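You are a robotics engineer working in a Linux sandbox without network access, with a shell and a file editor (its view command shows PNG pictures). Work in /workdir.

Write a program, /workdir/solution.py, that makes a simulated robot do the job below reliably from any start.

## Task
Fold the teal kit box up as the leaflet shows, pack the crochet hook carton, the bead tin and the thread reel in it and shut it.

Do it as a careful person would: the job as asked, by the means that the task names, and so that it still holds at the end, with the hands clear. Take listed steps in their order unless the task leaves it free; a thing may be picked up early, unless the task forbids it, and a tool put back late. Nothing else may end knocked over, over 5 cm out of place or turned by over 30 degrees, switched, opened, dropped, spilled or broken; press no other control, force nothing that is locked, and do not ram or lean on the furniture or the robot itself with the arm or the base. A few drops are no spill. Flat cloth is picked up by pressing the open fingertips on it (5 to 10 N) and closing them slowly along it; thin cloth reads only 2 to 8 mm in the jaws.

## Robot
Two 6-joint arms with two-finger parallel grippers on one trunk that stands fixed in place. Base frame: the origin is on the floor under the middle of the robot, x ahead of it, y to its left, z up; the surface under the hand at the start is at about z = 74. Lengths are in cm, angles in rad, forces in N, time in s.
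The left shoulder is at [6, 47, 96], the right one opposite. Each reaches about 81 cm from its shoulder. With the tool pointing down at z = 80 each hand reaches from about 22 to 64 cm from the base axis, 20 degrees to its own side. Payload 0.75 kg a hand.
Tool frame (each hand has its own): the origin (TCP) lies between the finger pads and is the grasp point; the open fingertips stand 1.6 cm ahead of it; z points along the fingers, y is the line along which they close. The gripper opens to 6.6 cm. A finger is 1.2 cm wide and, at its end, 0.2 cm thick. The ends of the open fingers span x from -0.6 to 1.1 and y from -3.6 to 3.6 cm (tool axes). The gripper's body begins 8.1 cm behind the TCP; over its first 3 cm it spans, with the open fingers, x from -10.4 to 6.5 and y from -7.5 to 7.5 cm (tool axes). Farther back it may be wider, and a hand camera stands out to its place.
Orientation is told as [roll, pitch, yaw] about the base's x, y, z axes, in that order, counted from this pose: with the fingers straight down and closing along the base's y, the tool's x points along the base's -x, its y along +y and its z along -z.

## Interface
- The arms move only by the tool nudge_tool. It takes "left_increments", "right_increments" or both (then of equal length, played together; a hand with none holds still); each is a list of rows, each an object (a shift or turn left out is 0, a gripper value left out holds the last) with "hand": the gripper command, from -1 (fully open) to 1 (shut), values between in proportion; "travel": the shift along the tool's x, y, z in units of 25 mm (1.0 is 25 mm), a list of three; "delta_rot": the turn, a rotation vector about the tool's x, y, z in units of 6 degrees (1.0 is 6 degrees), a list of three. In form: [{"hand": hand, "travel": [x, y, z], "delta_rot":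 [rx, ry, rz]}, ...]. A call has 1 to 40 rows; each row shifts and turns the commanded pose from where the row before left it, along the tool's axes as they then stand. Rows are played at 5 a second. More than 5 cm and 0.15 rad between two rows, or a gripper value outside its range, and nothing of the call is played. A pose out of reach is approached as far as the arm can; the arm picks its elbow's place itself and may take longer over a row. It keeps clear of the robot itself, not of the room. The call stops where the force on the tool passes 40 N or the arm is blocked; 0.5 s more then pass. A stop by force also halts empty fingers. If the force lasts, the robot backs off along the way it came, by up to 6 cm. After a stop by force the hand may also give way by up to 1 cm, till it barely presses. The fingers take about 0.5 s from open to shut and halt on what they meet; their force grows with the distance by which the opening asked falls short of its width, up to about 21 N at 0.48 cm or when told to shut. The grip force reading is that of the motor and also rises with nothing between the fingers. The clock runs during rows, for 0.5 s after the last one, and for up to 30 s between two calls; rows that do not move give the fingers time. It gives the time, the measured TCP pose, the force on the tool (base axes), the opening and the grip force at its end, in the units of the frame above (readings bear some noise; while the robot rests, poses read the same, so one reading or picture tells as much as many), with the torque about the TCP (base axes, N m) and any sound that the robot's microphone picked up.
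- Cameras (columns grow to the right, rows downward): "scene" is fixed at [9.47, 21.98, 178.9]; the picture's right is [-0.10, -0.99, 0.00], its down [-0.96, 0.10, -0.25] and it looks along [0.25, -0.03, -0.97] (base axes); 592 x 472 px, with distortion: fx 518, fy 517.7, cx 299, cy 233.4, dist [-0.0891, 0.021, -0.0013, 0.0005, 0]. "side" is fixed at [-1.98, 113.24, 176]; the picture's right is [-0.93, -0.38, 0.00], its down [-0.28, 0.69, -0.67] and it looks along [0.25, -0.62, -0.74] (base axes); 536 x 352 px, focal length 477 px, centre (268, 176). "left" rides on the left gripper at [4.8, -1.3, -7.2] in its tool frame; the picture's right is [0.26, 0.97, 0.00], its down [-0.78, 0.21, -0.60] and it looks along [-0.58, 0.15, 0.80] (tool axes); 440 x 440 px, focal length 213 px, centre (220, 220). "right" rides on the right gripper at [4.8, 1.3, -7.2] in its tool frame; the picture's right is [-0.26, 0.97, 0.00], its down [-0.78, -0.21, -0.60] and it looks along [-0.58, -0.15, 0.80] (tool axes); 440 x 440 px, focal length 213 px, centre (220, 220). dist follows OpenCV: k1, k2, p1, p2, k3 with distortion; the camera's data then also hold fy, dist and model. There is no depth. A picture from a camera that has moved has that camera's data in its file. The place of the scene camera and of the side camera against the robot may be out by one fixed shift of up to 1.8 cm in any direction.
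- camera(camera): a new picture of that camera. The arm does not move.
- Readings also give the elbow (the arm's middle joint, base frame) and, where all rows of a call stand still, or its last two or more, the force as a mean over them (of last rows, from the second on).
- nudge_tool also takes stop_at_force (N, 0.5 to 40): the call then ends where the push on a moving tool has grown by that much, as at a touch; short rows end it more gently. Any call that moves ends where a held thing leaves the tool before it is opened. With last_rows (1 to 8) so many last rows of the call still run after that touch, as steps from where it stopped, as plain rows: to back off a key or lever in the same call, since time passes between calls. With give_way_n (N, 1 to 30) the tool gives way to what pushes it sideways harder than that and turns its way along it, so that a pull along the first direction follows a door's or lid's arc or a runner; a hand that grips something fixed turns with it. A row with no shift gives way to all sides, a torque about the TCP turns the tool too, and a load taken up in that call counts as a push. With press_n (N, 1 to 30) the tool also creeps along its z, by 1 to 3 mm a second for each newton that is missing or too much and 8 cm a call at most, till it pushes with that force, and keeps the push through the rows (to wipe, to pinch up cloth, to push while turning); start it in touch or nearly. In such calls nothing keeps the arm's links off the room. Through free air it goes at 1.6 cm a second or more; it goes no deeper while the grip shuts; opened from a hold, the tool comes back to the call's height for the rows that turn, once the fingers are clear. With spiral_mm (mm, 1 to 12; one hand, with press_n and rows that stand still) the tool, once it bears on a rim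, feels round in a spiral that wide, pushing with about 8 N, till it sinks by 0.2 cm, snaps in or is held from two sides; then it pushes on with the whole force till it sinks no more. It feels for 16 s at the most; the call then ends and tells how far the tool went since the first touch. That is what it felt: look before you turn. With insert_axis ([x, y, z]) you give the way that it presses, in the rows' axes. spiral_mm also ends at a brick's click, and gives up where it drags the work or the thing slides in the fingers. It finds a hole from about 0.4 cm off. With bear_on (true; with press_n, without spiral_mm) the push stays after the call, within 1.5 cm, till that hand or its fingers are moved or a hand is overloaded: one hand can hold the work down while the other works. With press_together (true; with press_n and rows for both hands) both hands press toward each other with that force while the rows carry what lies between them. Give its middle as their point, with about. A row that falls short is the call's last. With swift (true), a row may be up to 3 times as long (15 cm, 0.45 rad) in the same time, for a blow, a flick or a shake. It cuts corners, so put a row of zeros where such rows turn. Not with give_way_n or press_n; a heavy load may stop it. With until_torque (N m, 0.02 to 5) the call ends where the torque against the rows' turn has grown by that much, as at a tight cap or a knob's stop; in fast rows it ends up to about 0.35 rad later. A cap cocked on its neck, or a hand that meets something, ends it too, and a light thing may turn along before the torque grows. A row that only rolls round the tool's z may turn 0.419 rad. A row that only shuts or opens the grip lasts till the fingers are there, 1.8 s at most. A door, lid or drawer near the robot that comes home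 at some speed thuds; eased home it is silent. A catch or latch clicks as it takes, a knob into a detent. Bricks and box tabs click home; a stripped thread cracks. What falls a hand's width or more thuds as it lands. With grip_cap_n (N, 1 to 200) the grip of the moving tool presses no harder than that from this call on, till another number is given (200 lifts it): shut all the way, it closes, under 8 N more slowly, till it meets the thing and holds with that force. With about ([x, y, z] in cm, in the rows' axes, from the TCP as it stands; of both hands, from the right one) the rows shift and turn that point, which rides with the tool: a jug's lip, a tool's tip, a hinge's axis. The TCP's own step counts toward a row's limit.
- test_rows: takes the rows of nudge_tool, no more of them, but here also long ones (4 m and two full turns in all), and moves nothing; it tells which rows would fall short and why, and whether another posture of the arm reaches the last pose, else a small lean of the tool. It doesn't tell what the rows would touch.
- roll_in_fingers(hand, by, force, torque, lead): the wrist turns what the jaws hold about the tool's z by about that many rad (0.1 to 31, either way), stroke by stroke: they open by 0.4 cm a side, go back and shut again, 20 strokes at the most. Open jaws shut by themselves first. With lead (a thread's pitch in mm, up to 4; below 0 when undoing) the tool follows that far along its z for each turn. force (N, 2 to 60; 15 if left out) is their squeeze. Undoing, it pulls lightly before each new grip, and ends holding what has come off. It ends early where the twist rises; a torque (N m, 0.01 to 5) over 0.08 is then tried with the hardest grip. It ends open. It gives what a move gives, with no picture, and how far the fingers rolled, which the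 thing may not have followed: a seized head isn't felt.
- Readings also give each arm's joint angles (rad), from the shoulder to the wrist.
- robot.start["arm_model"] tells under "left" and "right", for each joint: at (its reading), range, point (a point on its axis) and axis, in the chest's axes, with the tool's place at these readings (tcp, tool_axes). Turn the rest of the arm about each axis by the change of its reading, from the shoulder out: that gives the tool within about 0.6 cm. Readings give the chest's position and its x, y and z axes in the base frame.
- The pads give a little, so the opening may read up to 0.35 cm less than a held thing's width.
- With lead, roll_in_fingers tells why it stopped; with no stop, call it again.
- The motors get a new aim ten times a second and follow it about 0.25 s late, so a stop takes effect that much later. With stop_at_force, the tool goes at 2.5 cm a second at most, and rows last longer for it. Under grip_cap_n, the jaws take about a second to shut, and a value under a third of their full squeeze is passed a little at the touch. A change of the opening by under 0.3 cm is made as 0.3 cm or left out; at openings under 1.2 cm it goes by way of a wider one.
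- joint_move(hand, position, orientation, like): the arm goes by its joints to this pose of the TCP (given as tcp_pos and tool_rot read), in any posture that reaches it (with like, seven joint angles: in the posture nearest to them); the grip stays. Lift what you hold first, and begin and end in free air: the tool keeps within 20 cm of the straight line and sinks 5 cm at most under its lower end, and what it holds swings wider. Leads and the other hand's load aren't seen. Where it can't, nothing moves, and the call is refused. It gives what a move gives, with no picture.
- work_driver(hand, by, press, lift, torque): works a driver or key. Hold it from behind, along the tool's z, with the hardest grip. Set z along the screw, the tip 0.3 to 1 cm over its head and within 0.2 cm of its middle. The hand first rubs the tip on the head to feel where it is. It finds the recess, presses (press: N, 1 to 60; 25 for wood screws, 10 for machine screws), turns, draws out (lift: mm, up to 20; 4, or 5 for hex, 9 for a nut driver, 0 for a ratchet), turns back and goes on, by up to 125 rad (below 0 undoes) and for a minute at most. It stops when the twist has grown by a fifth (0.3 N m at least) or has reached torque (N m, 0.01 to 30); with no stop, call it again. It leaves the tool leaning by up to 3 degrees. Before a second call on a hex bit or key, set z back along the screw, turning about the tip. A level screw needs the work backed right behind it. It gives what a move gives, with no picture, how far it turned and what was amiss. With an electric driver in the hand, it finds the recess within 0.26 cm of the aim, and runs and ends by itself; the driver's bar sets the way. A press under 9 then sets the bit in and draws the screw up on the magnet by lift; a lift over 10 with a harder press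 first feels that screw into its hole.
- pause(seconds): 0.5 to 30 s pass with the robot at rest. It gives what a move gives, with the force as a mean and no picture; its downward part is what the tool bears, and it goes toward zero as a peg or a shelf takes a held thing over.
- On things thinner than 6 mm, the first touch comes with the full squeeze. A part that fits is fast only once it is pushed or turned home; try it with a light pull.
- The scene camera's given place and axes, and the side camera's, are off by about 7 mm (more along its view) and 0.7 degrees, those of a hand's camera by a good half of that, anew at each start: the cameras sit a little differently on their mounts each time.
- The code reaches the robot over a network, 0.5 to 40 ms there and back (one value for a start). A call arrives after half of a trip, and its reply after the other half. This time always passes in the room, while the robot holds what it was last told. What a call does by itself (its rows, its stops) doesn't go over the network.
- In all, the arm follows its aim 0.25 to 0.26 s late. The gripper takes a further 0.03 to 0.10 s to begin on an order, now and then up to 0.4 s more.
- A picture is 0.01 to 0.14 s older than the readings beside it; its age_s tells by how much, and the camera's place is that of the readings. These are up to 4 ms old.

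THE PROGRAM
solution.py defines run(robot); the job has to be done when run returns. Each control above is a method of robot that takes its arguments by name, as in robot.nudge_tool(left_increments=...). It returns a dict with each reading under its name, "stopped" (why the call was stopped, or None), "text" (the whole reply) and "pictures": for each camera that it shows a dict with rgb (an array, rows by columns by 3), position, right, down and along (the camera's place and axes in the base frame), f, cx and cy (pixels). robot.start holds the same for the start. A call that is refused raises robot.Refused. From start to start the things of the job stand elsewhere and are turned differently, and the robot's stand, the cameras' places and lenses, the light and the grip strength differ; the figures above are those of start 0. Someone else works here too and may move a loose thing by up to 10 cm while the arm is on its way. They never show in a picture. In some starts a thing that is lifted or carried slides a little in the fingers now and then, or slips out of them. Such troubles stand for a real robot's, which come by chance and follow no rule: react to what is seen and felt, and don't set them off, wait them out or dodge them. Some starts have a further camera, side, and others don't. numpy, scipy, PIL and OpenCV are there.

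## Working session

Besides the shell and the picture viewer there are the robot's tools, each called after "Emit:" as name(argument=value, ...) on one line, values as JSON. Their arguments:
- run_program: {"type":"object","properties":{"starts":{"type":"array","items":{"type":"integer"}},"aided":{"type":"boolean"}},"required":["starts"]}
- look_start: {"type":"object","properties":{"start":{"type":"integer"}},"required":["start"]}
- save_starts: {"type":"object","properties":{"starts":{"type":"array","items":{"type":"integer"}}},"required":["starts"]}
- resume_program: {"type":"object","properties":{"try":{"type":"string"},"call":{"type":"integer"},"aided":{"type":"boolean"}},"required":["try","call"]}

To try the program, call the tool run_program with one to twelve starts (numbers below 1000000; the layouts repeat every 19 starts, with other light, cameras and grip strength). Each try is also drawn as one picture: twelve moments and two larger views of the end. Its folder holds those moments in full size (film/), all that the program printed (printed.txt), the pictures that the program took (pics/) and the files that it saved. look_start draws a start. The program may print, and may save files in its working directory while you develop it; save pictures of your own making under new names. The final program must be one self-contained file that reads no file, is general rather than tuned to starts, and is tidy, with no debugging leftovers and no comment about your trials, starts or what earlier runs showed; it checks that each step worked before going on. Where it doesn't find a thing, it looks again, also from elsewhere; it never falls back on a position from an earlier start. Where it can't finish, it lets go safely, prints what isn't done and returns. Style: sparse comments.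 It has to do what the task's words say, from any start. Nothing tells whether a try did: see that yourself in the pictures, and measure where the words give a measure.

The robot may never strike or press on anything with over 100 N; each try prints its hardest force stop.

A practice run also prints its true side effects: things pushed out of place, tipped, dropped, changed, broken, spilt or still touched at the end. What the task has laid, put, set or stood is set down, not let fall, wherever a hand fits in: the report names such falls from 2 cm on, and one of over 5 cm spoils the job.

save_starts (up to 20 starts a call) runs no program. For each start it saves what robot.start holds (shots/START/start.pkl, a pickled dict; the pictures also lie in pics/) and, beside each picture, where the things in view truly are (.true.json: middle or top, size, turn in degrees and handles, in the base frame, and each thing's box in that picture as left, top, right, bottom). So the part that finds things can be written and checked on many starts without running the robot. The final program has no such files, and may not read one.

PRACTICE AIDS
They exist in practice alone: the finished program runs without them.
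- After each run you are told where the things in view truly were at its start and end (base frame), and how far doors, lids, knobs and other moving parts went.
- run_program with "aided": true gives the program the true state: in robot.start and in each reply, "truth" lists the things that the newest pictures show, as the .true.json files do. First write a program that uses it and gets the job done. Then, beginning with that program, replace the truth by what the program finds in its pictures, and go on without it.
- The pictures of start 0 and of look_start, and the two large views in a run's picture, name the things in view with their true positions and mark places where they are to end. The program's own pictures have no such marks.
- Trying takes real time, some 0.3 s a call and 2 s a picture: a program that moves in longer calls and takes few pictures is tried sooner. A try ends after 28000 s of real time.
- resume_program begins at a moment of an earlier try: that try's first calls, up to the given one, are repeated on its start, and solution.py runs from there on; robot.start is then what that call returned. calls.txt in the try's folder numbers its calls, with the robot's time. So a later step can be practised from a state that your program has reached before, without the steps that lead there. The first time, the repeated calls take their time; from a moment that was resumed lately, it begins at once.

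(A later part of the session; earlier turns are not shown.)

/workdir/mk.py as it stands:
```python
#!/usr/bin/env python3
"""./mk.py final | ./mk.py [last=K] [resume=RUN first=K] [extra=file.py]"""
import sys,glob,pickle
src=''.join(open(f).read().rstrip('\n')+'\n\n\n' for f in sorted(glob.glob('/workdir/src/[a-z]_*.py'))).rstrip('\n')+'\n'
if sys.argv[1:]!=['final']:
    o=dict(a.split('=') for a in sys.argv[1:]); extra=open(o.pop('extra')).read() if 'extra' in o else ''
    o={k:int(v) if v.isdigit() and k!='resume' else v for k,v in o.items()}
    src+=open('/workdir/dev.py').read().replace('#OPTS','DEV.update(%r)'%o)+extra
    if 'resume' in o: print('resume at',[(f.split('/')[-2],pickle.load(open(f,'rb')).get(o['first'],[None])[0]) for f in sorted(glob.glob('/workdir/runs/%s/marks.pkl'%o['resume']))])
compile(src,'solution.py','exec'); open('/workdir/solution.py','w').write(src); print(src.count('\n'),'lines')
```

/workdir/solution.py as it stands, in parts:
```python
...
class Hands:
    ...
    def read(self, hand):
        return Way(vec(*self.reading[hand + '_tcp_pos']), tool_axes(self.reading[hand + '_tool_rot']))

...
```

```bash
cd /workdir && for k in 0 2 6 9; do grep -E "SEE|BLIND" runs/069_start$k/trace.txt | head -4 | cut -c1-100; grep -E "SEE|BLIND" runs/069_start$k/trace.txt | tail -1| cut -c1-100; done; grep -A9 "carry right carton" runs/069_start2/trace.txt | cut -c1-90 | head -14; python3 -m pyflakes --version 2>&1 | head -1; ./mk.py final; awk 'length>130' solution.py | wc -l; python3 - <<'E'
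import ast,re
s=open('/workdir/solution.py').read(); t=ast.parse(s)
names=[n.name for n in ast.walk(t) if isinstance(n,(ast.FunctionDef,ast.ClassDef))]+[x.id for n in t.body if isinstance(n,ast.Assign) for tg in n.targets for x in ast.walk(tg) if isinstance(x,ast.Name)]
print('unused',[n for n in names if len(re.findall(r'\b'+n+r'\b',s))<2])
for f in ast.walk(t):
    if isinstance(f,ast.FunctionDef):
        st={n.id for n in ast.walk(f) if isinstance(n,ast.Name) and isinstance(n.ctx,ast.Store)}|{a.arg for a in f.args.args}; ld={n.id for n in ast.walk(f) if isinstance(n,ast.Name) and isinstance(n.ctx,ast.Load)}
        if st-ld-{'_','self'}: print(f.name,st-ld-{'_','self'})
E
```

```text
  3   BLIND s q0.98 0.00 218 c0 (60.0 -20.0 0) d(0.00 0.00 -17.0)  
  6   BLIND l q0.65 0.00 46 c0 (60.0 -20.0 0) d(0.00 0.00 -17.0)  
  9   SEE r q0.00 0.00 4 c97 (34.1 33.6 19) d(0.00 0.00 1.9)  
  9   SEE s q0.00 0.00 1 c177 (34.9 33.6 18) d(0.00 0.00 0.7)  
 41   SEE r q0.01 0.00 0 c134 (34.6 33.9 18) d(0.00 0.00 1.3)  
  3   BLIND s q0.00 0.00 170 c0 (60.0 -20.0 0) d(0.00 0.00 5.0)  
  6   SEE l q0.01 0.00 11 c200 (47.2 8.1 -1) d(0.00 0.00 4.0)  
  6   SEE s q0.00 0.00 5 c176 (46.1 7.1 -5) d(0.00 0.00 -0.2)  
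 22   SEE l q0.00 0.00 1 c302 (45.9 7.3 -5) d(0.00 0.00 -0.0)  
 38   SEE r q0.00 0.00 0 c10 (45.3 7.0 -5) d(0.00 0.00 0.2)  
  3   BLIND s q0.01 0.02 483 c0 (60.0 -20.0 0) d(0.00 0.00 35.0)  
  6   SEE l q0.00 0.00 14 c164 (40.3 20.3 -32) d(0.00 0.00 3.0)  
  6   SEE s q0.00 0.00 2 c209 (40.1 19.7 -35) d(0.00 0.00 0.5)  
 22   SEE l q0.00 0.00 0 c403 (39.7 19.9 -34) d(0.00 0.00 0.5)  
 40   SEE r q0.00 0.00 0 c55 (39.2 19.5 -35) d(0.00 0.00 0.4)  
  3   BLIND s q0.02 0.01 495 c0 (60.0 -20.0 0) d(0.00 0.00 -25.0)  
  6   BLIND l q0.04 0.35 383 c0 (60.0 -20.0 0) d(0.00 0.00 -25.0)  
  9   SEE r q0.00 0.00 3 c180 (43.4 23.8 24) d(0.00 0.00 -0.9)  
  9   SEE s q0.00 0.00 2 c135 (43.3 24.0 25) d(0.00 0.00 -0.4)  
 42   SEE r q0.01 0.00 1 c622 (42.5 23.6 25) d(0.00 0.00 -0.3)  
 39 carry right carton Spot(xy=array([ 51., -24.]), heading=90)
 40   . travel  R12 (4.09 -34.39 12.90) g6.60/0 F[-12, -6, 0]  box [46.5, 6.9, 74.1] -5.0 
 41   THINGS r carton [ 47.9 -27.1] h29 [-0.8  0.3]
 42   . travel  R5 (5.36 -33.91 3.57) g4.60/0 F[0, 0, 3]  box [46.5, 6.9, 74.1] -5.0 t0
 43   . carry  R3 (5.33 -33.94 0.54) g4.60/0 F[-4, -3, 4]  box [46.5, 6.9, 74.1] -5.0 t0
 44   . carry  R1 (5.29 -33.90 0.33) g2.52/9 F[-7, -3, 3]  box [46.5, 6.9, 74.1] -5.0 t0
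 45   . carry  R12 (7.43 -31.41 3.84) g2.50/10 F[-14, -8, 1]  box [46.5, 6.9, 74.1] -5.0 t
 46   . carry  R13 (5.38 -33.69 0.42) g2.50/10 F[3, 1, 5]  box [46.5, 6.9, 74.1] -5.0 t0
 47   . carry  R1 (5.22 -33.72 0.14) g3.60/0 F[3, 2, 4]  box [46.5, 6.9, 74.1] -5.0 t0
 48   . carry  R5 (5.38 -33.60 7.04) g3.60/0 F[-2, -2, -8]  box [46.5, 6.9, 74.1] -5.0 t0
--
 52 carry right carton Spot(xy=array([ 51., -24.]), heading=90)
 53   . travel  R12 (4.47 -34.01 13.13) g6.60/0 F[-9, -4, 1]  box [46.5, 6.9, 74.1] -5.0 t
 54   THINGS r carton [ 48.1 -27. ] h29 [-0.8  0.3]
python3.13: No module named pyflakes
1843 lines
7
unused ['run', '__getitem__']
```

```bash
cd /workdir && ./mk.py final | head -5; wc -l solution.py; awk 'length>130' solution.py | wc -l; python3 -c "import ast;ast.parse(open('solution.py').read());print('ok')"; head -40 solution.py | cut -c1-170
```

```text
1843 lines
1843 solution.py
7
ok
"""Folds the teal kit box, packs the carton, the tin and the reel in it and shuts it.

Lengths are in cm, forces in N, joint angles in rad and all other angles in degrees.
Box axes: u runs from the near side to the far side, v from the front wall to the lid, h up from the table.
"""
import re
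from collections import namedtuple
from copy import deepcopy
from functools import lru_cache

import cv2
import numpy as np
from scipy.spatial.transform import Rotation

TABLE = 74.0
UP = np.array([0.0, 0.0, 1.0])
FLAT = np.array([1.0, 1.0, 0.0])


class Setback(Exception):
    """A step did not go as planned and may be tried again."""


class Failure(Exception):
    """The job cannot be finished."""


def vec(*values):
    return np.array(values, float)


def unit(v):
    return np.asarray(v, float) / np.linalg.norm(v)


def cos(deg):
    return np.cos(np.radians(deg))


def sin(deg):
```

```bash
cd /workdir && awk 'length>130 {print FILENAME":"FNR": "length": "$0}' src/*.py | cut -c1-260 | head -20
```

```text
src/e_hands.py:54: 133:     gripper = [(.3, y, z, r) for y, z, r in ((-3.6, .3, 1.8), (0, 0, 2), (3.6, .3, 1.8), (-4, -3.5, 2.9), (0, -4, 3), (4, -3.5, 2.9),
src/f_bench.py:311: 131:             space = min([distances[tuple(plan.cells(points).T)].min() - .3] + [room(points, *claim) - 3 for claim in claims(name)])
src/g_fold.py:88: 131:             hands.move('left', *[crease.inner(place, roll, s, force, s - span + .8) for s in ((OPEN + span) / 2, span)], cap=pinch)
src/g_fold.py:152: 137:             return [shifted(pose(85, fold, *grip), np.interp(fold, (30, 90), (.6, 0)) * UP) for fold in np.linspace(box[name], last, 14)]
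src/g_fold.py:161: 131:         plans = [(last, flip, lean) for last in (162, 90) if last > box[name] + 60 for flip in (1, -1) for lean in (0, 10, 20, 30)]
src/g_fold.py:170: 138:             hands.move('right', *[pose(86, fold, *grip) for fold in np.linspace(last, rest + 7, 5)], pose(86, rest, *grip, 2.5), turn=7.4)
src/g_fold.py:229: 132:         way += [astride(wall, bend, 3.55, low) for wall, bend, low in ((78, 78, 3.8), (79, 95, 3.8), (81, 110, 3.8), (83, 125, 3.7),
```

Emit:
run_program(starts=[89,90,91,92,93,94,95,96,97,98,99,100], aided=false)

```text
start 89: the program ran to its end; ended at 1033 s after 604 calls; force stops 9, the hardest at 42 N; side effects: none; picture: runs/070_start89/film.png
truly, at the start (base frame, cm): teal kit box middle [36.1, 18.3, 74.1], turned -15.0 degrees; crochet hook carton middle [41.5, -16.4, 74.8], turned 21.0 degrees; teal kit box inside top [36.1, 18.4, 74.2], turned -15.0 degrees; bead tin middle [32.0, -7.1, 74.9], turned -87.0 degrees; thread reel middle [51.9, -3.5, 74.9], turned -118.0 degrees; teal kit box back wall middle [38.9, 29.1, 74.1], turned to 0.0 degrees (shut 90.0, open 0.0); teal kit box left side middle [25.1, 21.2, 74.1], turned to 0.0 degrees (shut 90.0, open 0.0); teal kit box right side middle [47.0, 15.5, 74.1], turned to 0.0 degrees (shut 90.0, open 0.0); teal kit box front wall middle [33.2, 7.5, 74.1], turned to 0.0 degrees (shut 90.0, open 0.0); teal kit box left back ear middle [28.0, 31.9, 74.1], turned to 0.0 degrees (shut 90.0, open 0.0); teal kit box right back ear middle [49.8, 26.2, 74.1], turned to 0.0 degrees (shut 90.0, open 0.0); teal kit box wall top middle [32.5, 4.7, 74.1], turned to -0.0 degrees (shut 90.0, open 0.0); teal kit box left front ear middle [22.3,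 10.4, 74.1], turned to 0.0 degrees (shut 90.0, open 0.0); teal kit box right front ear middle [44.1, 4.7, 74.1], turned to 0.0 degrees (shut 90.0, open 0.0); teal kit box inner wall middle [31.7, 1.9, 74.1], turned to -0.0 degrees (shut 90.0, open 0.0); teal kit box lid middle [41.6, 39.6, 74.1], turned to -0.0 degrees (shut 90.0, open 0.0)
truly, at the end (base frame, cm): teal kit box middle [38.4, -1.1, 74.1], turned 2.0 degrees; crochet hook carton middle [38.1, 1.9, 75.0], turned 2.0 degrees; teal kit box inside top [38.4, -1.0, 74.2], turned 2.0 degrees; bead tin middle [34.6, -3.5, 75.1], turned -131.0 degrees; thread reel middle [42.2, -3.2, 75.1], turned -117.0 degrees; teal kit box wall top middle [38.6, -9.4, 79.5], turned to 94.9 degrees (shut 90.0, open 0.0); teal kit box left front ear middle [33.0, -9.5, 76.8], turned to 89.6 degrees (shut 90.0, open 0.0); cone seat middle [40.0, -78.0, 75.1], turned -90.0 degrees; teal kit box front wall middle [38.6, -9.6, 76.8], turned to 89.5 degrees (shut 90.0, open 0.0); lime thread cone middle [49.0, -77.0, 79.9], turned -90.0 degrees; teal kit box inner wall middle [38.6, -9.1, 76.8], turned to 84.3 degrees (shut 90.0, open 0.0); teal kit box lid flap middle [38.6, -8.7, 76.8], turned to 86.4 degrees (shut 90.0, open 0.0); teal kit box left back ear middle [32.5, 7.0, 76.8], turned to 89.5 degrees (shut 90.0, open 0.0); teal kit box back wall middle [38.2, 7.5, 76.8], turned to 87.8 degrees (shut 90.0, open 0.0); teal kit box right front ear middle [44.3, -9.2, 76.8], turned to 89.6 degrees (shut 90.0, open 0.0)
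truly, parts that move: teal kit box back wall turns from 90 (shut) to 0 (open) degrees: 0 at the start, -7.4 to 90.5 on the way, 87.8 at the end; teal kit box left side turns from 90 (shut) to 0 (open) degrees: 0 at the start, 0 to 158.8 on the way, 89.7 at the end; teal kit box right side turns from 90 (shut) to 0 (open) degrees: 0 at the start, 0 to 158 on the way, 90.1 at the end; teal kit box front wall turns from 90 (shut) to 0 (open) degrees: 0 at the start, -1.1 to 90.6 on the way, 89.5 at the end; teal kit box left back ear turns from 90 (shut) to 0 (open) degrees: 0 at the start, -63.4 to 94.1 on the way, 89.5 at the end; teal kit box right back ear turns from 90 (shut) to 0 (open) degrees: 0 at the start, -61.4 to 91.2 on the way, 89.5 at the end; teal kit box wall top turns from 90 (shut) to 0 (open) degrees: -0 at the start, -0.1 to 96.2 on the way, 94.9 at the end; teal kit box left front ear turns from 90 (shut) to 0 (open) degrees: 0 at the start, -63.5 to 159.8 on the way, 89.6 at the end

start 90: the program ran to its end; ended at 1138 s after 650 calls; force stops 4, the hardest at 40 N; side effects: none; picture: runs/070_start90/film.png
truly, at the start (base frame, cm): teal kit box middle [34.4, 15.1, 74.1], turned 22.0 degrees; crochet hook carton middle [45.4, -18.4, 74.8], turned 8.0 degrees; teal kit box inside top [34.4, 15.2, 74.2], turned 22.0 degrees; bead tin middle [26.7, -6.0, 74.9], turned -105.0 degrees; thread reel middle [49.6, -8.3, 74.9], turned -97.0 degrees; teal kit box right side middle [45.0, 19.2, 74.1], turned to -0.0 degrees (shut 90.0, open 0.0); teal kit box back wall middle [30.3, 25.5, 74.1], turned to -0.0 degrees (shut 90.0, open 0.0); teal kit box front wall middle [38.5, 4.7, 74.1], turned to -0.0 degrees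 (shut 90.0, open 0.0); teal kit box right back ear middle [40.9, 29.5, 74.1], turned to 0.0 degrees (shut 90.0, open 0.0); teal kit box right front ear middle [49.0, 8.8, 74.1], turned to -0.0 degrees (shut 90.0, open 0.0); teal kit box wall top middle [39.6, 1.9, 74.1], turned to -0.0 degrees (shut 90.0, open 0.0); teal kit box left side middle [23.9, 10.9, 74.1], turned to 0.0 degrees (shut 90.0, open 0.0); teal kit box inner wall middle [40.7, -0.8, 74.1], turned to -0.0 degrees (shut 90.0, open 0.0); teal kit box left back ear middle [19.9, 21.3, 74.1], turned to 0.0 degrees (shut 90.0, open 0.0); teal kit box left front ear middle [28.0, 0.6, 74.1], turned to -0.0 degrees (shut 90.0, open 0.0); teal kit box lid middle [26.4, 35.5, 74.1], turned to -0.0 degrees (shut 90.0, open 0.0)
truly, at the end (base frame, cm): teal kit box middle [39.6, -0.9, 74.1], turned 2.0 degrees; crochet hook carton middle [39.5, 2.1, 75.0], turned 1.0 degrees; teal kit box inside top [39.6, -0.8, 74.2], turned 2.0 degrees; bead tin middle [35.9, -3.2, 75.1], turned -127.0 degrees; thread reel middle [43.5, -3.1, 75.1], turned -73.0 degrees; small bead cup middle [44.0, -68.5, 75.3], turned -90.0 degrees; teal kit box left front ear middle [34.3, -9.3, 76.8], turned to 89.6 degrees (shut 90.0, open 0.0); teal kit box wall top middle [39.9, -9.1, 79.5], turned to 95.3 degrees (shut 90.0, open 0.0); teal kit box front wall middle [39.9, -9.4, 76.8], turned to 89.5 degrees (shut 90.0, open 0.0); teal kit box left back ear middle [33.6, 7.2, 76.8], turned to 89.5 degrees (shut 90.0, open 0.0); cone seat middle [40.0, -78.0, 75.1], turned -90.0 degrees; teal kit box inner wall middle [39.9, -8.8, 76.8], turned to 83.9 degrees (shut 90.0, open 0.0); teal kit box lid flap middle [39.9, -8.5,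 76.9], turned to 86.7 degrees (shut 90.0, open 0.0); lime thread cone middle [49.0, -77.0, 79.9], turned -90.0 degrees; teal kit box back wall middle [39.3, 7.7, 76.8], turned to 87.8 degrees (shut 90.0, open 0.0); teal kit box right front ear middle [45.6, -8.9, 76.8], turned to 89.6 degrees (shut 90.0, open 0.0)
truly, parts that move: teal kit box right side turns from 90 (shut) to 0 (open) degrees: -0 at the start, -0 to 152.5 on the way, 89.8 at the end; teal kit box back wall turns from 90 (shut) to 0 (open) degrees: -0 at the start, -12.8 to 90.5 on the way, 87.8 at the end; teal kit box front wall turns from 90 (shut) to 0 (open) degrees: -0 at the start, -0.3 to 90.6 on the way, 89.5 at the end; teal kit box right back ear turns from 90 (shut) to 0 (open) degrees: 0 at the start, -36.6 to 90.8 on the way, 89.5 at the end; teal kit box right front ear turns from 90 (shut) to 0 (open) degrees: -0 at the start, -36.7 to 160.5 on the way, 89.6 at the end; teal kit box wall top turns from 90 (shut) to 0 (open) degrees: -0 at the start, -0.1 to 96.7 on the way, 95.3 at the end; teal kit box left side turns from 90 (shut) to 0 (open) degrees: 0 at the start, 0 to 153 on the way, 89.8 at the end; teal kit box inner wall turns from 90 (shut) to 0 (open) degrees: -0 at the start, -0.2 to 137.7 on the way, 83.9 at the end

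start 91: the program ran to its end; ended at 1058 s after 612 calls; force stops 7, the hardest at 42 N; side effects: none; picture: runs/070_start91/film.png
truly, at the start (base frame, cm): teal kit box middle [43.2, 16.1, 74.1], turned 18.0 degrees; crochet hook carton middle [42.6, -19.0, 74.8], turned 20.0 degrees; teal kit box inside top [43.2, 16.2, 74.2], turned 18.0 degrees; bead tin middle [29.5, 0.0, 74.9], turned -104.0 degrees; thread reel middle [38.5, -8.2, 74.9], turned -57.0 degrees; teal kit box left side middle [32.5, 12.5, 74.1], turned to -0.0 degrees (shut 90.0, open 0.0); teal kit box left back ear middle [29.0, 23.1, 74.1], turned to 0.0 degrees (shut 90.0, open 0.0); teal kit box left front ear middle [36.0, 1.9, 74.1], turned to -0.0 degrees (shut 90.0, open 0.0); teal kit box back wall middle [39.7, 26.7, 74.1], turned to -0.0 degrees (shut 90.0, open 0.0); teal kit box front wall middle [46.7, 5.5, 74.1], turned to -0.0 degrees (shut 90.0, open 0.0); teal kit box wall top middle [47.6, 2.7, 74.1], turned to -0.0 degrees (shut 90.0, open 0.0); teal kit box inner wall middle [48.5, -0.1, 74.1], turned to -0.0 degrees (shut 90.0, open 0.0); teal kit box right side middle [53.9, 19.6, 74.1], turned to -0.0 degrees (shut 90.0, open 0.0); teal kit box left lid wing middle [26.3, 34.0, 74.1], turned to 0.0 degrees (shut 90.0, open 0.0); teal kit box lid middle [36.3, 36.9, 74.1], turned to 0.0 degrees (shut 90.0, open 0.0); teal kit box right back ear middle [50.4, 30.2, 74.1], turned to 0.0 degrees (shut 90.0, open 0.0)
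truly, at the end (base frame, cm): teal kit box middle [39.4, -1.0, 74.1], turned 0.0 degrees; crochet hook carton middle [39.3, 2.2, 75.0], turned 0.0 degrees; teal kit box inside top [39.4, -0.9, 74.2], turned 0.0 degrees; bead tin middle [35.7, -3.1, 75.1], turned -149.0 degrees; thread reel middle [43.1, -3.4, 75.1], turned -34.0 degrees; teal kit box wall top middle [39.5, -9.3, 79.5], turned to 95.2 degrees (shut 90.0, open 0.0); teal kit box left front ear middle [33.8, -9.3, 76.8], turned to 89.6 degrees (shut 90.0, open 0.0); teal kit box front wall middle [39.5, -9.5, 76.8], turned to 89.5 degrees (shut 90.0, open 0.0); teal kit box inner wall middle [39.5, -9.0, 76.8], turned to 84.1 degrees (shut 90.0, open 0.0); teal kit box left back ear middle [33.7, 7.2, 76.8], turned to 89.5 degrees (shut 90.0, open 0.0); teal kit box lid flap middle [39.5, -8.7, 76.8], turned to 86.5 degrees (shut 90.0, open 0.0); cone seat middle [45.0, -78.0, 75.1], turned -90.0 degrees; teal kit box back wall middle [39.4, 7.5, 76.8], turned to 87.8 degrees (shut 90.0, open 0.0); teal kit box right front ear middle [45.1, -9.3, 76.8], turned to 89.6 degrees (shut 90.0, open 0.0)
truly, parts that move: teal kit box left side turns from 90 (shut) to 0 (open) degrees: -0 at the start, -0 to 157.4 on the way, 89.8 at the end; teal kit box left back ear turns from 90 (shut) to 0 (open) degrees: 0 at the start, -58.8 to 91.2 on the way, 89.5 at the end; teal kit box left front ear turns from 90 (shut) to 0 (open) degrees: -0 at the start, -58.9 to 159.3 on the way, 89.6 at the end; teal kit box back wall turns from 90 (shut) to 0 (open) degrees: -0 at the start, -9 to 90.5 on the way, 87.8 at the end; teal kit box front wall turns from 90 (shut) to 0 (open) degrees: -0 at the start, -0.2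 to 90.6 on the way, 89.5 at the end; teal kit box wall top turns from 90 (shut) to 0 (open) degrees: -0 at the start, -0.2 to 96.4 on the way, 95.2 at the end; teal kit box inner wall turns from 90 (shut) to 0 (open) degrees: -0 at the start, -0.2 to 140.7 on the way, 84.1 at the end; teal kit box right side turns from 90 (shut) to 0 (open) degrees: -0 at the start, -0 to 156.6 on the way, 89.8 at the end

start 92: the program ran to its end; ended at 1120 s after 639 calls; force stops 0; side effects: none; picture: runs/070_start92/film.png
truly, at the start (base frame, cm): teal kit box middle [47.1, 24.0, 74.1], turned -21.0 degrees; crochet hook carton middle [38.8, -11.5, 74.8], turned -11.0 degrees; teal kit box inside top [47.2, 24.2, 74.2], turned -21.0 degrees; bead tin middle [30.9, -1.8, 74.9], turned -125.0 degrees; thread reel middle [54.5, -2.9, 74.9], turned -121.0 degrees; teal kit box left front ear middle [32.6, 17.7, 74.1], turned to -0.0 degrees (shut 90.0, open 0.0); teal kit box left side middle [36.6, 28.1, 74.1], turned to -0.0 degrees (shut 90.0, open 0.0); teal kit box front wall middle [43.1, 13.6, 74.1], turned to -0.0 degrees (shut 90.0, open 0.0); teal kit box wall top middle [42.0, 10.9, 74.1], turned to -0.0 degrees (shut 90.0, open 0.0); teal kit box inner wall middle [41.0, 8.2, 74.1], turned to -0.0 degrees (shut 90.0, open 0.0); teal kit box left back ear middle [40.6, 38.5, 74.1], turned to 0.0 degrees (shut 90.0, open 0.0); teal kit box right front ear middle [53.6, 9.6, 74.1], turned to -0.0 degrees (shut 90.0, open 0.0); teal kit box back wall middle [51.1, 34.5, 74.1], turned to -0.0 degrees (shut 90.0, open 0.0); teal kit box right side middle [57.7, 20.0, 74.1], turned to -0.0 degrees (shut 90.0, open 0.0); teal kit box right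 back ear middle [61.6, 30.3, 74.1], turned to 0.0 degrees (shut 90.0, open 0.0); teal kit box left lid wing middle [45.5, 48.6, 74.1], turned to 0.0 degrees (shut 90.0, open 0.0)
truly, at the end (base frame, cm): teal kit box middle [39.6, 0.2, 74.1], turned 2.0 degrees; crochet hook carton middle [39.6, 3.5, 75.0], turned 3.0 degrees; teal kit box inside top [39.6, 0.4, 74.2], turned 2.0 degrees; bead tin middle [36.2, -2.1, 75.1], turned -168.0 degrees; thread reel middle [43.6, -1.9, 75.1], turned -116.0 degrees; small bead cup middle [49.0, -63.5, 75.3], turned -90.0 degrees; cone seat middle [45.0, -73.0, 75.1], turned -90.0 degrees; lime thread cone middle [54.0, -72.0, 79.9], turned -90.0 degrees; teal kit box wall top middle [39.8, -8.0, 79.5], turned to 95.3 degrees (shut 90.0, open 0.0); teal kit box left front ear middle [34.1, -8.2, 76.8], turned to 89.6 degrees (shut 90.0, open 0.0); teal kit box left back ear middle [33.6, 8.3, 76.8], turned to 89.5 degrees (shut 90.0, open 0.0); teal kit box front wall middle [39.8, -8.2, 76.8], turned to 89.5 degrees (shut 90.0, open 0.0); teal kit box back wall middle [39.3, 8.8, 76.8], turned to 87.9 degrees (shut 90.0, open 0.0); teal kit box inner wall middle [39.8, -7.7, 76.8], turned to 83.9 degrees (shut 90.0, open 0.0); teal kit box lid flap middle [39.8, -7.4, 76.6], turned to 85.8 degrees (shut 90.0, open 0.0); teal kit box right back ear middle [45.1, 8.6, 76.8], turned to 89.5 degrees (shut 90.0, open 0.0)
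truly, parts that move: teal kit box left front ear turns from 90 (shut) to 0 (open) degrees: -0 at the start, -27.7 to 162.3 on the way, 89.6 at the end; teal kit box left side turns from 90 (shut) to 0 (open) degrees: -0 at the start, -0 to 150 on the way, 89.8 at the end; teal kit box front wall turns from 90 (shut) to 0 (open) degrees: -0 at the start, -0.2 to 90.6 on the way, 89.5 at the end; teal kit box wall top turns from 90 (shut) to 0 (open) degrees: -0 at the start, -0.3 to 96.3 on the way, 95.3 at the end; teal kit box inner wall turns from 90 (shut) to 0 (open) degrees: -0 at the start, -0.7 to 136.4 on the way, 83.9 at the end; teal kit box left back ear turns from 90 (shut) to 0 (open) degrees: 0 at the start, -27.7 to 92.2 on the way, 89.5 at the end; teal kit box right front ear turns from 90 (shut) to 0 (open) degrees: -0 at the start, -40.6 to 159.5 on the way, 89.6 at the end; teal kit box back wall turns from 90 (shut) to 0 (open) degrees: -0 at the start, -11.2 to 90.5 on the way, 87.9 at the end

start 93: the program ran to its end; ended at 983 s after 554 calls; force stops 3, the hardest at 40 N; side effects: none; picture: runs/070_start93/film.png
truly, at the start (base frame, cm): teal kit box middle [32.4, 20.2, 74.1], turned 14.0 degrees; crochet hook carton middle [41.7, -21.4, 74.8], turned 16.0 degrees; teal kit box inside top [32.4, 20.3, 74.2], turned 14.0 degrees; bead tin middle [31.1, -11.0, 74.9], turned -107.0 degrees; thread reel middle [39.8, -3.4, 74.9], turned -62.0 degrees; teal kit box right side middle [43.4, 23.0, 74.1], turned to -0.0 degrees (shut 90.0, open 0.0); teal kit box front wall middle [35.1, 9.4, 74.1], turned to -0.0 degrees (shut 90.0, open 0.0); teal kit box right front ear middle [46.0, 12.1, 74.1], turned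 to -0.0 degrees (shut 90.0, open 0.0); teal kit box wall top middle [35.8, 6.5, 74.1], turned to -0.0 degrees (shut 90.0, open 0.0); teal kit box back wall middle [29.7, 31.1, 74.1], turned to -0.0 degrees (shut 90.0, open 0.0); teal kit box right back ear middle [40.7, 33.7, 74.1], turned to 0.0 degrees (shut 90.0, open 0.0); teal kit box left side middle [21.4, 17.5, 74.1], turned to -0.0 degrees (shut 90.0, open 0.0); teal kit box inner wall middle [36.5, 3.7, 74.1], turned to -0.0 degrees (shut 90.0, open 0.0); teal kit box left front ear middle [24.2, 6.7, 74.1], turned to -0.0 degrees (shut 90.0, open 0.0); teal kit box left back ear middle [18.8, 28.3, 74.1], turned to 0.0 degrees (shut 90.0, open 0.0); teal kit box lid middle [27.1, 41.5, 74.1], turned to -0.0 degrees (shut 90.0, open 0.0)
truly, at the end (base frame, cm): teal kit box middle [38.7, -0.7, 74.1], turned 0.0 degrees; crochet hook carton middle [38.5, 2.3, 75.0], turned 0.0 degrees; teal kit box inside top [38.7, -0.5, 74.2], turned 0.0 degrees; bead tin middle [34.9, -3.1, 75.1], turned -166.0 degrees; thread reel middle [42.5, -3.1, 75.1], turned -106.0 degrees; small bead cup middle [44.0, -68.5, 75.3], turned -90.0 degrees; teal kit box wall top middle [38.7, -8.9, 79.5], turned to 95.0 degrees (shut 90.0, open 0.0); cone seat middle [40.0, -78.0, 75.1], turned -90.0 degrees; teal kit box left front ear middle [33.1, -8.9, 76.8], turned to 89.6 degrees (shut 90.0, open 0.0); lime thread cone middle [49.0, -77.0, 79.9], turned -90.0 degrees; teal kit box front wall middle [38.7, -9.1, 76.8], turned to 89.5 degrees (shut 90.0, open 0.0); teal kit box left back ear middle [33.0, 7.6, 76.8], turned to 89.5 degrees (shut 90.0, open 0.0); teal kit box inner wall middle [38.7, -8.6, 76.8], turned to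 84.2 degrees (shut 90.0, open 0.0); teal kit box lid flap middle [38.7, -8.3, 76.8], turned to 86.3 degrees (shut 90.0, open 0.0); teal kit box back wall middle [38.8, 7.9, 76.8], turned to 87.8 degrees (shut 90.0, open 0.0); teal kit box right front ear middle [44.4, -8.9, 76.8], turned to 89.6 degrees (shut 90.0, open 0.0)
truly, parts that move: teal kit box right side turns from 90 (shut) to 0 (open) degrees: -0 at the start, -0 to 157.6 on the way, 90.2 at the end; teal kit box front wall turns from 90 (shut) to 0 (open) degrees: -0 at the start, -0.2 to 90.6 on the way, 89.5 at the end; teal kit box right front ear turns from 90 (shut) to 0 (open) degrees: -0 at the start, -58.6 to 159.2 on the way, 89.6 at the end; teal kit box wall top turns from 90 (shut) to 0 (open) degrees: -0 at the start, -0.1 to 96.2 on the way, 95 at the end; teal kit box back wall turns from 90 (shut) to 0 (open) degrees: -0 at the start, -15.5 to 90.5 on the way, 87.8 at the end; teal kit box right back ear turns from 90 (shut) to 0 (open) degrees: 0 at the start, -58.6 to 90.1 on the way, 89.5 at the end; teal kit box left side turns from 90 (shut) to 0 (open) degrees: -0 at the start, -0 to 151.6 on the way, 89.8 at the end; teal kit box inner wall turns from 90 (shut) to 0 (open) degrees: -0 at the start, -0.3 to 130.2 on the way, 84.2 at the end

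start 94: the program ran to its end; ended at 944 s after 542 calls; force stops 5, the hardest at 40 N; side effects: none; picture: runs/070_start94/film.png
truly, at the start (base frame, cm): teal kit box middle [39.8, 16.4, 74.1], turned -24.0 degrees; crochet hook carton middle [32.7, -15.6, 74.8], turned 10.0 degrees; teal kit box inside top [39.8, 16.5, 74.2], turned -24.0 degrees; bead tin middle [30.2, -4.6, 74.9], turned -109.0 degrees; thread reel middle [43.8, -11.7, 74.9], turned -85.0 degrees; teal kit box left side middle [29.5, 21.0, 74.1], turned to -0.0 degrees (shut 90.0, open 0.0); teal kit box front wall middle [35.2, 6.2, 74.1], turned to -0.0 degrees (shut 90.0, open 0.0); teal kit box back wall middle [44.3, 26.6, 74.1], turned to -0.0 degrees (shut 90.0, open 0.0); teal kit box right side middle [50.1, 11.8, 74.1], turned to -0.0 degrees (shut 90.0, open 0.0); teal kit box wall top middle [34.1, 3.5, 74.1], turned to -0.0 degrees (shut 90.0, open 0.0); teal kit box left front ear middle [25.0, 10.8, 74.1], turned to -0.0 degrees (shut 90.0, open 0.0); teal kit box left back ear middle [34.0, 31.1, 74.1], turned to 0.0 degrees (shut 90.0, open 0.0); teal kit box inner wall middle [32.9, 0.9, 74.1], turned to -0.0 degrees (shut 90.0, open 0.0); teal kit box right front ear middle [45.6, 1.6, 74.1], turned to -0.0 degrees (shut 90.0, open 0.0); teal kit box right back ear middle [54.6, 22.0, 74.1], turned to 0.0 degrees (shut 90.0, open 0.0); teal kit box lid middle [48.7, 36.5, 74.1], turned to 0.0 degrees (shut 90.0, open 0.0)
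truly, at the end (base frame, cm): teal kit box middle [39.6, -2.0, 74.1], turned 2.0 degrees; crochet hook carton middle [39.7, 1.1, 75.0], turned 2.0 degrees; teal kit box inside top [39.6, -1.9, 74.2], turned 2.0 degrees; bead tin middle [36.2, -4.5, 75.1], turned -153.0 degrees; thread reel middle [43.6, -4.4, 75.1], turned -128.0 degrees; small bead cup middle [44.0, -68.5, 75.3], turned -90.0 degrees; teal kit box wall top middle [40.0, -10.3, 79.5], turned to 94.7 degrees (shut 90.0, open 0.0); teal kit box left front ear middle [34.3, -10.5, 76.8], turned to 89.6 degrees (shut 90.0, open 0.0); teal kit box front wall middle [40.0, -10.5, 76.8], turned to 89.5 degrees (shut 90.0, open 0.0); teal kit box inner wall middle [40.0, -10.0, 76.8], turned to 84.5 degrees (shut 90.0, open 0.0); cone seat middle [40.0, -78.0, 75.1], turned -90.0 degrees; teal kit box lid flap middle [39.9, -9.7, 76.8], turned to 86.3 degrees (shut 90.0, open 0.0); lime thread cone middle [49.0, -77.0, 79.9], turned -90.0 degrees; teal kit box left back ear middle [33.6, 6.0, 76.8], turned to 89.5 degrees (shut 90.0, open 0.0); teal kit box back wall middle [39.3, 6.5, 76.8], turned to 87.9 degrees (shut 90.0, open 0.0)
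truly, parts that move: teal kit box left side turns from 90 (shut) to 0 (open) degrees: -0 at the start, -0 to 153.2 on the way, 89.7 at the end; teal kit box front wall turns from 90 (shut) to 0 (open) degrees: -0 at the start, -0.2 to 90.6 on the way, 89.5 at the end; teal kit box back wall turns from 90 (shut) to 0 (open) degrees: -0 at the start, -11.3 to 90.5 on the way, 87.9 at the end; teal kit box right side turns from 90 (shut) to 0 (open) degrees: -0 at the start, -0 to 151.9 on the way, 89.7 at the end; teal kit box wall top turns from 90 (shut) to 0 (open) degrees: -0 at the start, -0.1 to 96.1 on the way, 94.7 at the end; teal kit box left front ear turns from 90 (shut) to 0 (open) degrees: -0 at the start, -41.6 to 160.5 on the way, 89.6 at the end; teal kit box left back ear turns from 90 (shut) to 0 (open) degrees: 0 at the start, -41.5 to 91.2 on the way, 89.5 at the end; teal kit box inner wall turns from 90 (shut) to 0 (open) degrees: -0 at the start, -0.1 to 136.2 on the way, 84.5 at the end

start 95: the program ran to its end; ended at 1115 s after 636 calls; force stops 2, the hardest at 40 N; side effects: none; picture: runs/070_start95/film.png
truly, at the start (base frame, cm): teal kit box middle [35.4, 33.7, 74.1], turned 17.0 degrees; crochet hook carton middle [38.2, -11.5, 74.8], turned -20.0 degrees; teal kit box inside top [35.3, 33.8, 74.2], turned 17.0 degrees; bead tin middle [29.8, -0.2, 74.9], turned -77.0 degrees; thread reel middle [52.9, 10.4, 74.9], turned -125.0 degrees; teal kit box right side middle [46.2, 37.1, 74.1], turned to -0.0 degrees (shut 90.0, open 0.0); teal kit box right front ear middle [49.4, 26.4, 74.1], turned to -0.0 degrees (shut 90.0, open 0.0); teal kit box front wall middle [38.7, 23.0, 74.1], turned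 to -0.0 degrees (shut 90.0, open 0.0); teal kit box wall top middle [39.6, 20.2, 74.1], turned to -0.0 degrees (shut 90.0, open 0.0); teal kit box inner wall middle [40.4, 17.5, 74.1], turned to -0.0 degrees (shut 90.0, open 0.0); kit box leaflet middle [64.5, 41.1, 87.3], turned -90.0 degrees; teal kit box right back ear middle [42.8, 47.7, 74.1], turned to 0.0 degrees (shut 90.0, open 0.0); teal kit box back wall middle [32.0, 44.4, 74.1], turned to -0.0 degrees (shut 90.0, open 0.0); teal kit box left side middle [24.6, 30.3, 74.1], turned to -0.0 degrees (shut 90.0, open 0.0); teal kit box left front ear middle [27.9, 19.7, 74.1], turned to -0.0 degrees (shut 90.0, open 0.0); teal kit box left back ear middle [21.3, 40.9, 74.1], turned to 0.0 degrees (shut 90.0, open 0.0)
truly, at the end (base frame, cm): teal kit box middle [39.1, -0.7, 74.1], turned 0.0 degrees; crochet hook carton middle [39.1, 2.3, 75.0], turned -1.0 degrees; teal kit box inside top [39.1, -0.6, 74.2], turned 0.0 degrees; bead tin middle [35.3, -3.4, 75.1], turned -144.0 degrees; thread reel middle [43.0, -3.0, 75.1], turned -152.0 degrees; small bead cup middle [44.0, -58.5, 75.3], turned -90.0 degrees; cone seat middle [40.0, -68.0, 75.1], turned -90.0 degrees; lime thread cone middle [49.0, -67.0, 79.9], turned -90.0 degrees; kit box leaflet middle [65.6, 41.2, 87.3], turned -90.0 degrees; cone seat middle [40.0, -77.0, 75.1], turned -90.0 degrees; teal kit box wall top middle [39.0, -9.0, 79.5], turned to 95.0 degrees (shut 90.0, open 0.0); teal kit box left front ear middle [33.3, -8.9, 76.8], turned to 89.6 degrees (shut 90.0, open 0.0); teal kit box front wall middle [39.0, -9.2, 76.8], turned to 89.5 degrees (shut 90.0, open 0.0); teal kit box left back ear middle [33.4, 7.6, 76.8], turned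 to 89.5 degrees (shut 90.0, open 0.0); teal kit box inner wall middle [39.0, -8.7, 76.8], turned to 84.2 degrees (shut 90.0, open 0.0); teal kit box back wall middle [39.2, 7.8, 76.8], turned to 87.8 degrees (shut 90.0, open 0.0)
truly, parts that move: teal kit box right side turns from 90 (shut) to 0 (open) degrees: -0 at the start, -0.1 to 153.7 on the way, 89.8 at the end; teal kit box right front ear turns from 90 (shut) to 0 (open) degrees: -0 at the start, -43.1 to 157.6 on the way, 89.6 at the end; teal kit box front wall turns from 90 (shut) to 0 (open) degrees: -0 at the start, -0.3 to 90.6 on the way, 89.5 at the end; teal kit box wall top turns from 90 (shut) to 0 (open) degrees: -0 at the start, -1.5 to 96.5 on the way, 95 at the end; teal kit box inner wall turns from 90 (shut) to 0 (open) degrees: -0 at the start, -0.3 to 133.4 on the way, 84.2 at the end; teal kit box right back ear turns from 90 (shut) to 0 (open) degrees: 0 at the start, -43.1 to 91.8 on the way, 89.5 at the end; teal kit box back wall turns from 90 (shut) to 0 (open) degrees: -0 at the start, -11.9 to 90.5 on the way, 87.8 at the end; teal kit box left side turns from 90 (shut) to 0 (open) degrees: -0 at the start, -0 to 156.9 on the way, 89.8 at the end

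start 96: the program ran to its end; ended at 1037 s after 609 calls; force stops 5, the hardest at 46 N; side effects: none; picture: runs/070_start96/film.png
truly, at the start (base frame, cm): teal kit box middle [35.8, 16.9, 74.1], turned 11.0 degrees; crochet hook carton middle [33.2, -21.2, 74.8], turned -4.0 degrees; teal kit box inside top [35.8, 17.0, 74.2], turned 11.0 degrees; bead tin middle [35.0, -11.1, 74.9], turned -81.0 degrees; thread reel middle [45.2, -8.0, 74.9], turned -93.0 degrees; teal kit box left side middle [24.7, 14.8, 74.1], turned to -0.0 degrees (shut 90.0, open 0.0); teal kit box front wall middle [37.9, 5.9, 74.1], turned to -0.0 degrees (shut 90.0, open 0.0); teal kit box left front ear middle [26.8, 3.8, 74.1], turned to -0.0 degrees (shut 90.0, open 0.0); teal kit box wall top middle [38.4, 3.0, 74.1], turned to -0.0 degrees (shut 90.0, open 0.0); teal kit box back wall middle [33.7, 27.9, 74.1], turned to -0.0 degrees (shut 90.0, open 0.0); teal kit box left back ear middle [22.6, 25.7, 74.1], turned to 0.0 degrees (shut 90.0, open 0.0); teal kit box right side middle [46.9, 19.0, 74.1], turned to -0.0 degrees (shut 90.0, open 0.0); teal kit box inner wall middle [39.0, 0.2, 74.1], turned to -0.0 degrees (shut 90.0, open 0.0); teal kit box right front ear middle [48.9, 8.1, 74.1], turned to -0.0 degrees (shut 90.0, open 0.0); teal kit box right back ear middle [44.8, 29.9, 74.1], turned to 0.0 degrees (shut 90.0, open 0.0); teal kit box lid middle [31.7, 38.5, 74.1], turned to 0.0 degrees (shut 90.0, open 0.0)
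truly, at the end (base frame, cm): teal kit box middle [39.1, -1.0, 74.1], turned 0.0 degrees; crochet hook carton middle [38.7, 2.2, 75.0], turned 0.0 degrees; teal kit box inside top [39.1, -0.9, 74.2], turned 0.0 degrees; bead tin middle [35.0, -3.2, 75.1], turned -99.0 degrees; thread reel middle [42.7, -3.2, 75.1], turned -71.0 degrees; small bead cup middle [44.0, -68.5, 75.3], turned -90.0 degrees; teal kit box wall top middle [39.0, -9.3, 79.5], turned to 95.2 degrees (shut 90.0, open 0.0); teal kit box left front ear middle [33.4, -9.3, 76.8], turned to 89.6 degrees (shut 90.0, open 0.0); cone seat middle [40.0, -78.0, 75.1], turned -90.0 degrees; lime thread cone middle [49.0, -77.0, 79.9], turned -90.0 degrees; teal kit box front wall middle [39.0, -9.5, 76.8], turned to 89.5 degrees (shut 90.0, open 0.0); teal kit box inner wall middle [39.0, -9.0, 76.8], turned to 84.0 degrees (shut 90.0, open 0.0); teal kit box lid flap middle [39.0, -8.7, 76.8], turned to 86.3 degrees (shut 90.0, open 0.0); teal kit box left back ear middle [33.3, 7.2, 76.8], turned to 89.5 degrees (shut 90.0, open 0.0); teal kit box back wall middle [39.1, 7.5, 76.8], turned to 87.9 degrees (shut 90.0, open 0.0); teal kit box right front ear middle [44.7, -9.3, 76.8], turned to 89.6 degrees (shut 90.0, open 0.0)
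truly, parts that move: teal kit box left side turns from 90 (shut) to 0 (open) degrees: -0 at the start, -0 to 155 on the way, 89.8 at the end; teal kit box front wall turns from 90 (shut) to 0 (open) degrees: -0 at the start, -0.2 to 90.6 on the way, 89.5 at the end; teal kit box left front ear turns from 90 (shut) to 0 (open) degrees: -0 at the start, -49.2 to 159 on the way, 89.6 at the end; teal kit box wall top turns from 90 (shut) to 0 (open) degrees: -0 at the start, -0.4 to 96.2 on the way, 95.2 at the end; teal kit box back wall turns from 90 (shut) to 0 (open) degrees: -0 at the start, -16.5 to 90.5 on the way, 87.9 at the end; teal kit box left back ear turns from 90 (shut) to 0 (open) degrees: 0 at the start, -49.2 to 92.2 on the way, 89.5 at the end; teal kit box right side turns from 90 (shut) to 0 (open) degrees: -0 at the start, -0 to 155.6 on the way, 89.8 at the end; teal kit box inner wall turns from 90 (shut) to 0 (open) degrees: -0 at the start, -0.2 to 137.1 on the way, 84 at the end

start 97: the program ran to its end; ended at 1066 s after 608 calls; force stops 5, the hardest at 43 N; side effects: none; picture: runs/070_start97/film.png
truly, at the start (base frame, cm): teal kit box middle [46.5, 6.9, 74.1], turned -5.0 degrees; crochet hook carton middle [48.7, -27.4, 74.8], turned 29.0 degrees; teal kit box inside top [46.5, 7.0, 74.2], turned -5.0 degrees; bead tin middle [43.2, -17.1, 74.9], turned -57.0 degrees; thread reel middle [59.7, -13.8, 74.9], turned -64.0 degrees; teal kit box left side middle [35.2, 7.9, 74.1], turned to -0.0 degrees (shut 90.0, open 0.0); teal kit box left front ear middle [34.3, -3.2, 74.1], turned to -0.0 degrees (shut 90.0, open 0.0); teal kit box left back ear middle [36.2, 18.9, 74.1], turned to 0.0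 degrees (shut 90.0, open 0.0); teal kit box front wall middle [45.6, -4.2, 74.1], turned to -0.0 degrees (shut 90.0, open 0.0); teal kit box back wall middle [47.5, 18.0, 74.1], turned to -0.0 degrees (shut 90.0, open 0.0); teal kit box wall top middle [45.3, -7.2, 74.1], turned to -0.0 degrees (shut 90.0, open 0.0); teal kit box inner wall middle [45.1, -10.0, 74.1], turned to -0.0 degrees (shut 90.0, open 0.0); teal kit box right side middle [57.8, 5.9, 74.1], turned to -0.0 degrees (shut 90.0, open 0.0); teal kit box left lid wing middle [38.1, 30.0, 74.1], turned to 0.0 degrees (shut 90.0, open 0.0); teal kit box right front ear middle [56.8, -5.2, 74.1], turned to -0.0 degrees (shut 90.0, open 0.0); teal kit box right back ear middle [58.7, 17.0, 74.1], turned to 0.0 degrees (shut 90.0, open 0.0)
truly, at the end (base frame, cm): teal kit box middle [41.6, -1.3, 74.1], turned 1.0 degrees; crochet hook carton middle [41.4, 2.0, 75.0], turned 1.0 degrees; teal kit box inside top [41.6, -1.2, 74.2], turned 1.0 degrees; bead tin middle [37.9, -3.4, 75.1], turned -101.0 degrees; thread reel middle [45.3, -3.4, 75.1], turned -16.0 degrees; teal kit box wall top middle [41.7, -9.5, 79.5], turned to 95.2 degrees (shut 90.0, open 0.0); teal kit box left front ear middle [36.0, -9.6, 76.8], turned to 89.6 degrees (shut 90.0, open 0.0); teal kit box front wall middle [41.7, -9.8, 76.8], turned to 89.5 degrees (shut 90.0, open 0.0); teal kit box inner wall middle [41.7, -9.3, 76.8], turned to 84.0 degrees (shut 90.0, open 0.0); teal kit box left back ear middle [35.8, 6.9, 76.8], turned to 89.5 degrees (shut 90.0, open 0.0); teal kit box lid flap middle [41.7, -8.9, 76.6], turned to 85.7 degrees (shut 90.0, open 0.0); teal kit box back wall middle [41.5, 7.3, 76.8], turned to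 87.9 degrees (shut 90.0, open 0.0); teal kit box right front ear middle [47.4, -9.5, 76.8], turned to 89.6 degrees (shut 90.0, open 0.0)
truly, parts that move: teal kit box left side turns from 90 (shut) to 0 (open) degrees: -0 at the start, -0 to 153.9 on the way, 89.8 at the end; teal kit box left front ear turns from 90 (shut) to 0 (open) degrees: -0 at the start, -48.3 to 160.4 on the way, 89.6 at the end; teal kit box left back ear turns from 90 (shut) to 0 (open) degrees: 0 at the start, -48.2 to 92.1 on the way, 89.5 at the end; teal kit box front wall turns from 90 (shut) to 0 (open) degrees: -0 at the start, -0.2 to 90.6 on the way, 89.5 at the end; teal kit box back wall turns from 90 (shut) to 0 (open) degrees: -0 at the start, -11.7 to 90.5 on the way, 87.9 at the end; teal kit box wall top turns from 90 (shut) to 0 (open) degrees: -0 at the start, -0.1 to 96.1 on the way, 95.2 at the end; teal kit box inner wall turns from 90 (shut) to 0 (open) degrees: -0 at the start, -0.2 to 137.4 on the way, 84 at the end; teal kit box right side turns from 90 (shut) to 0 (open) degrees: -0 at the start, -0 to 154.1 on the way, 89.8 at the end

start 98: the program ran to its end; ended at 1009 s after 569 calls; force stops 3, the hardest at 46 N; side effects: none; picture: runs/070_start98/film.png
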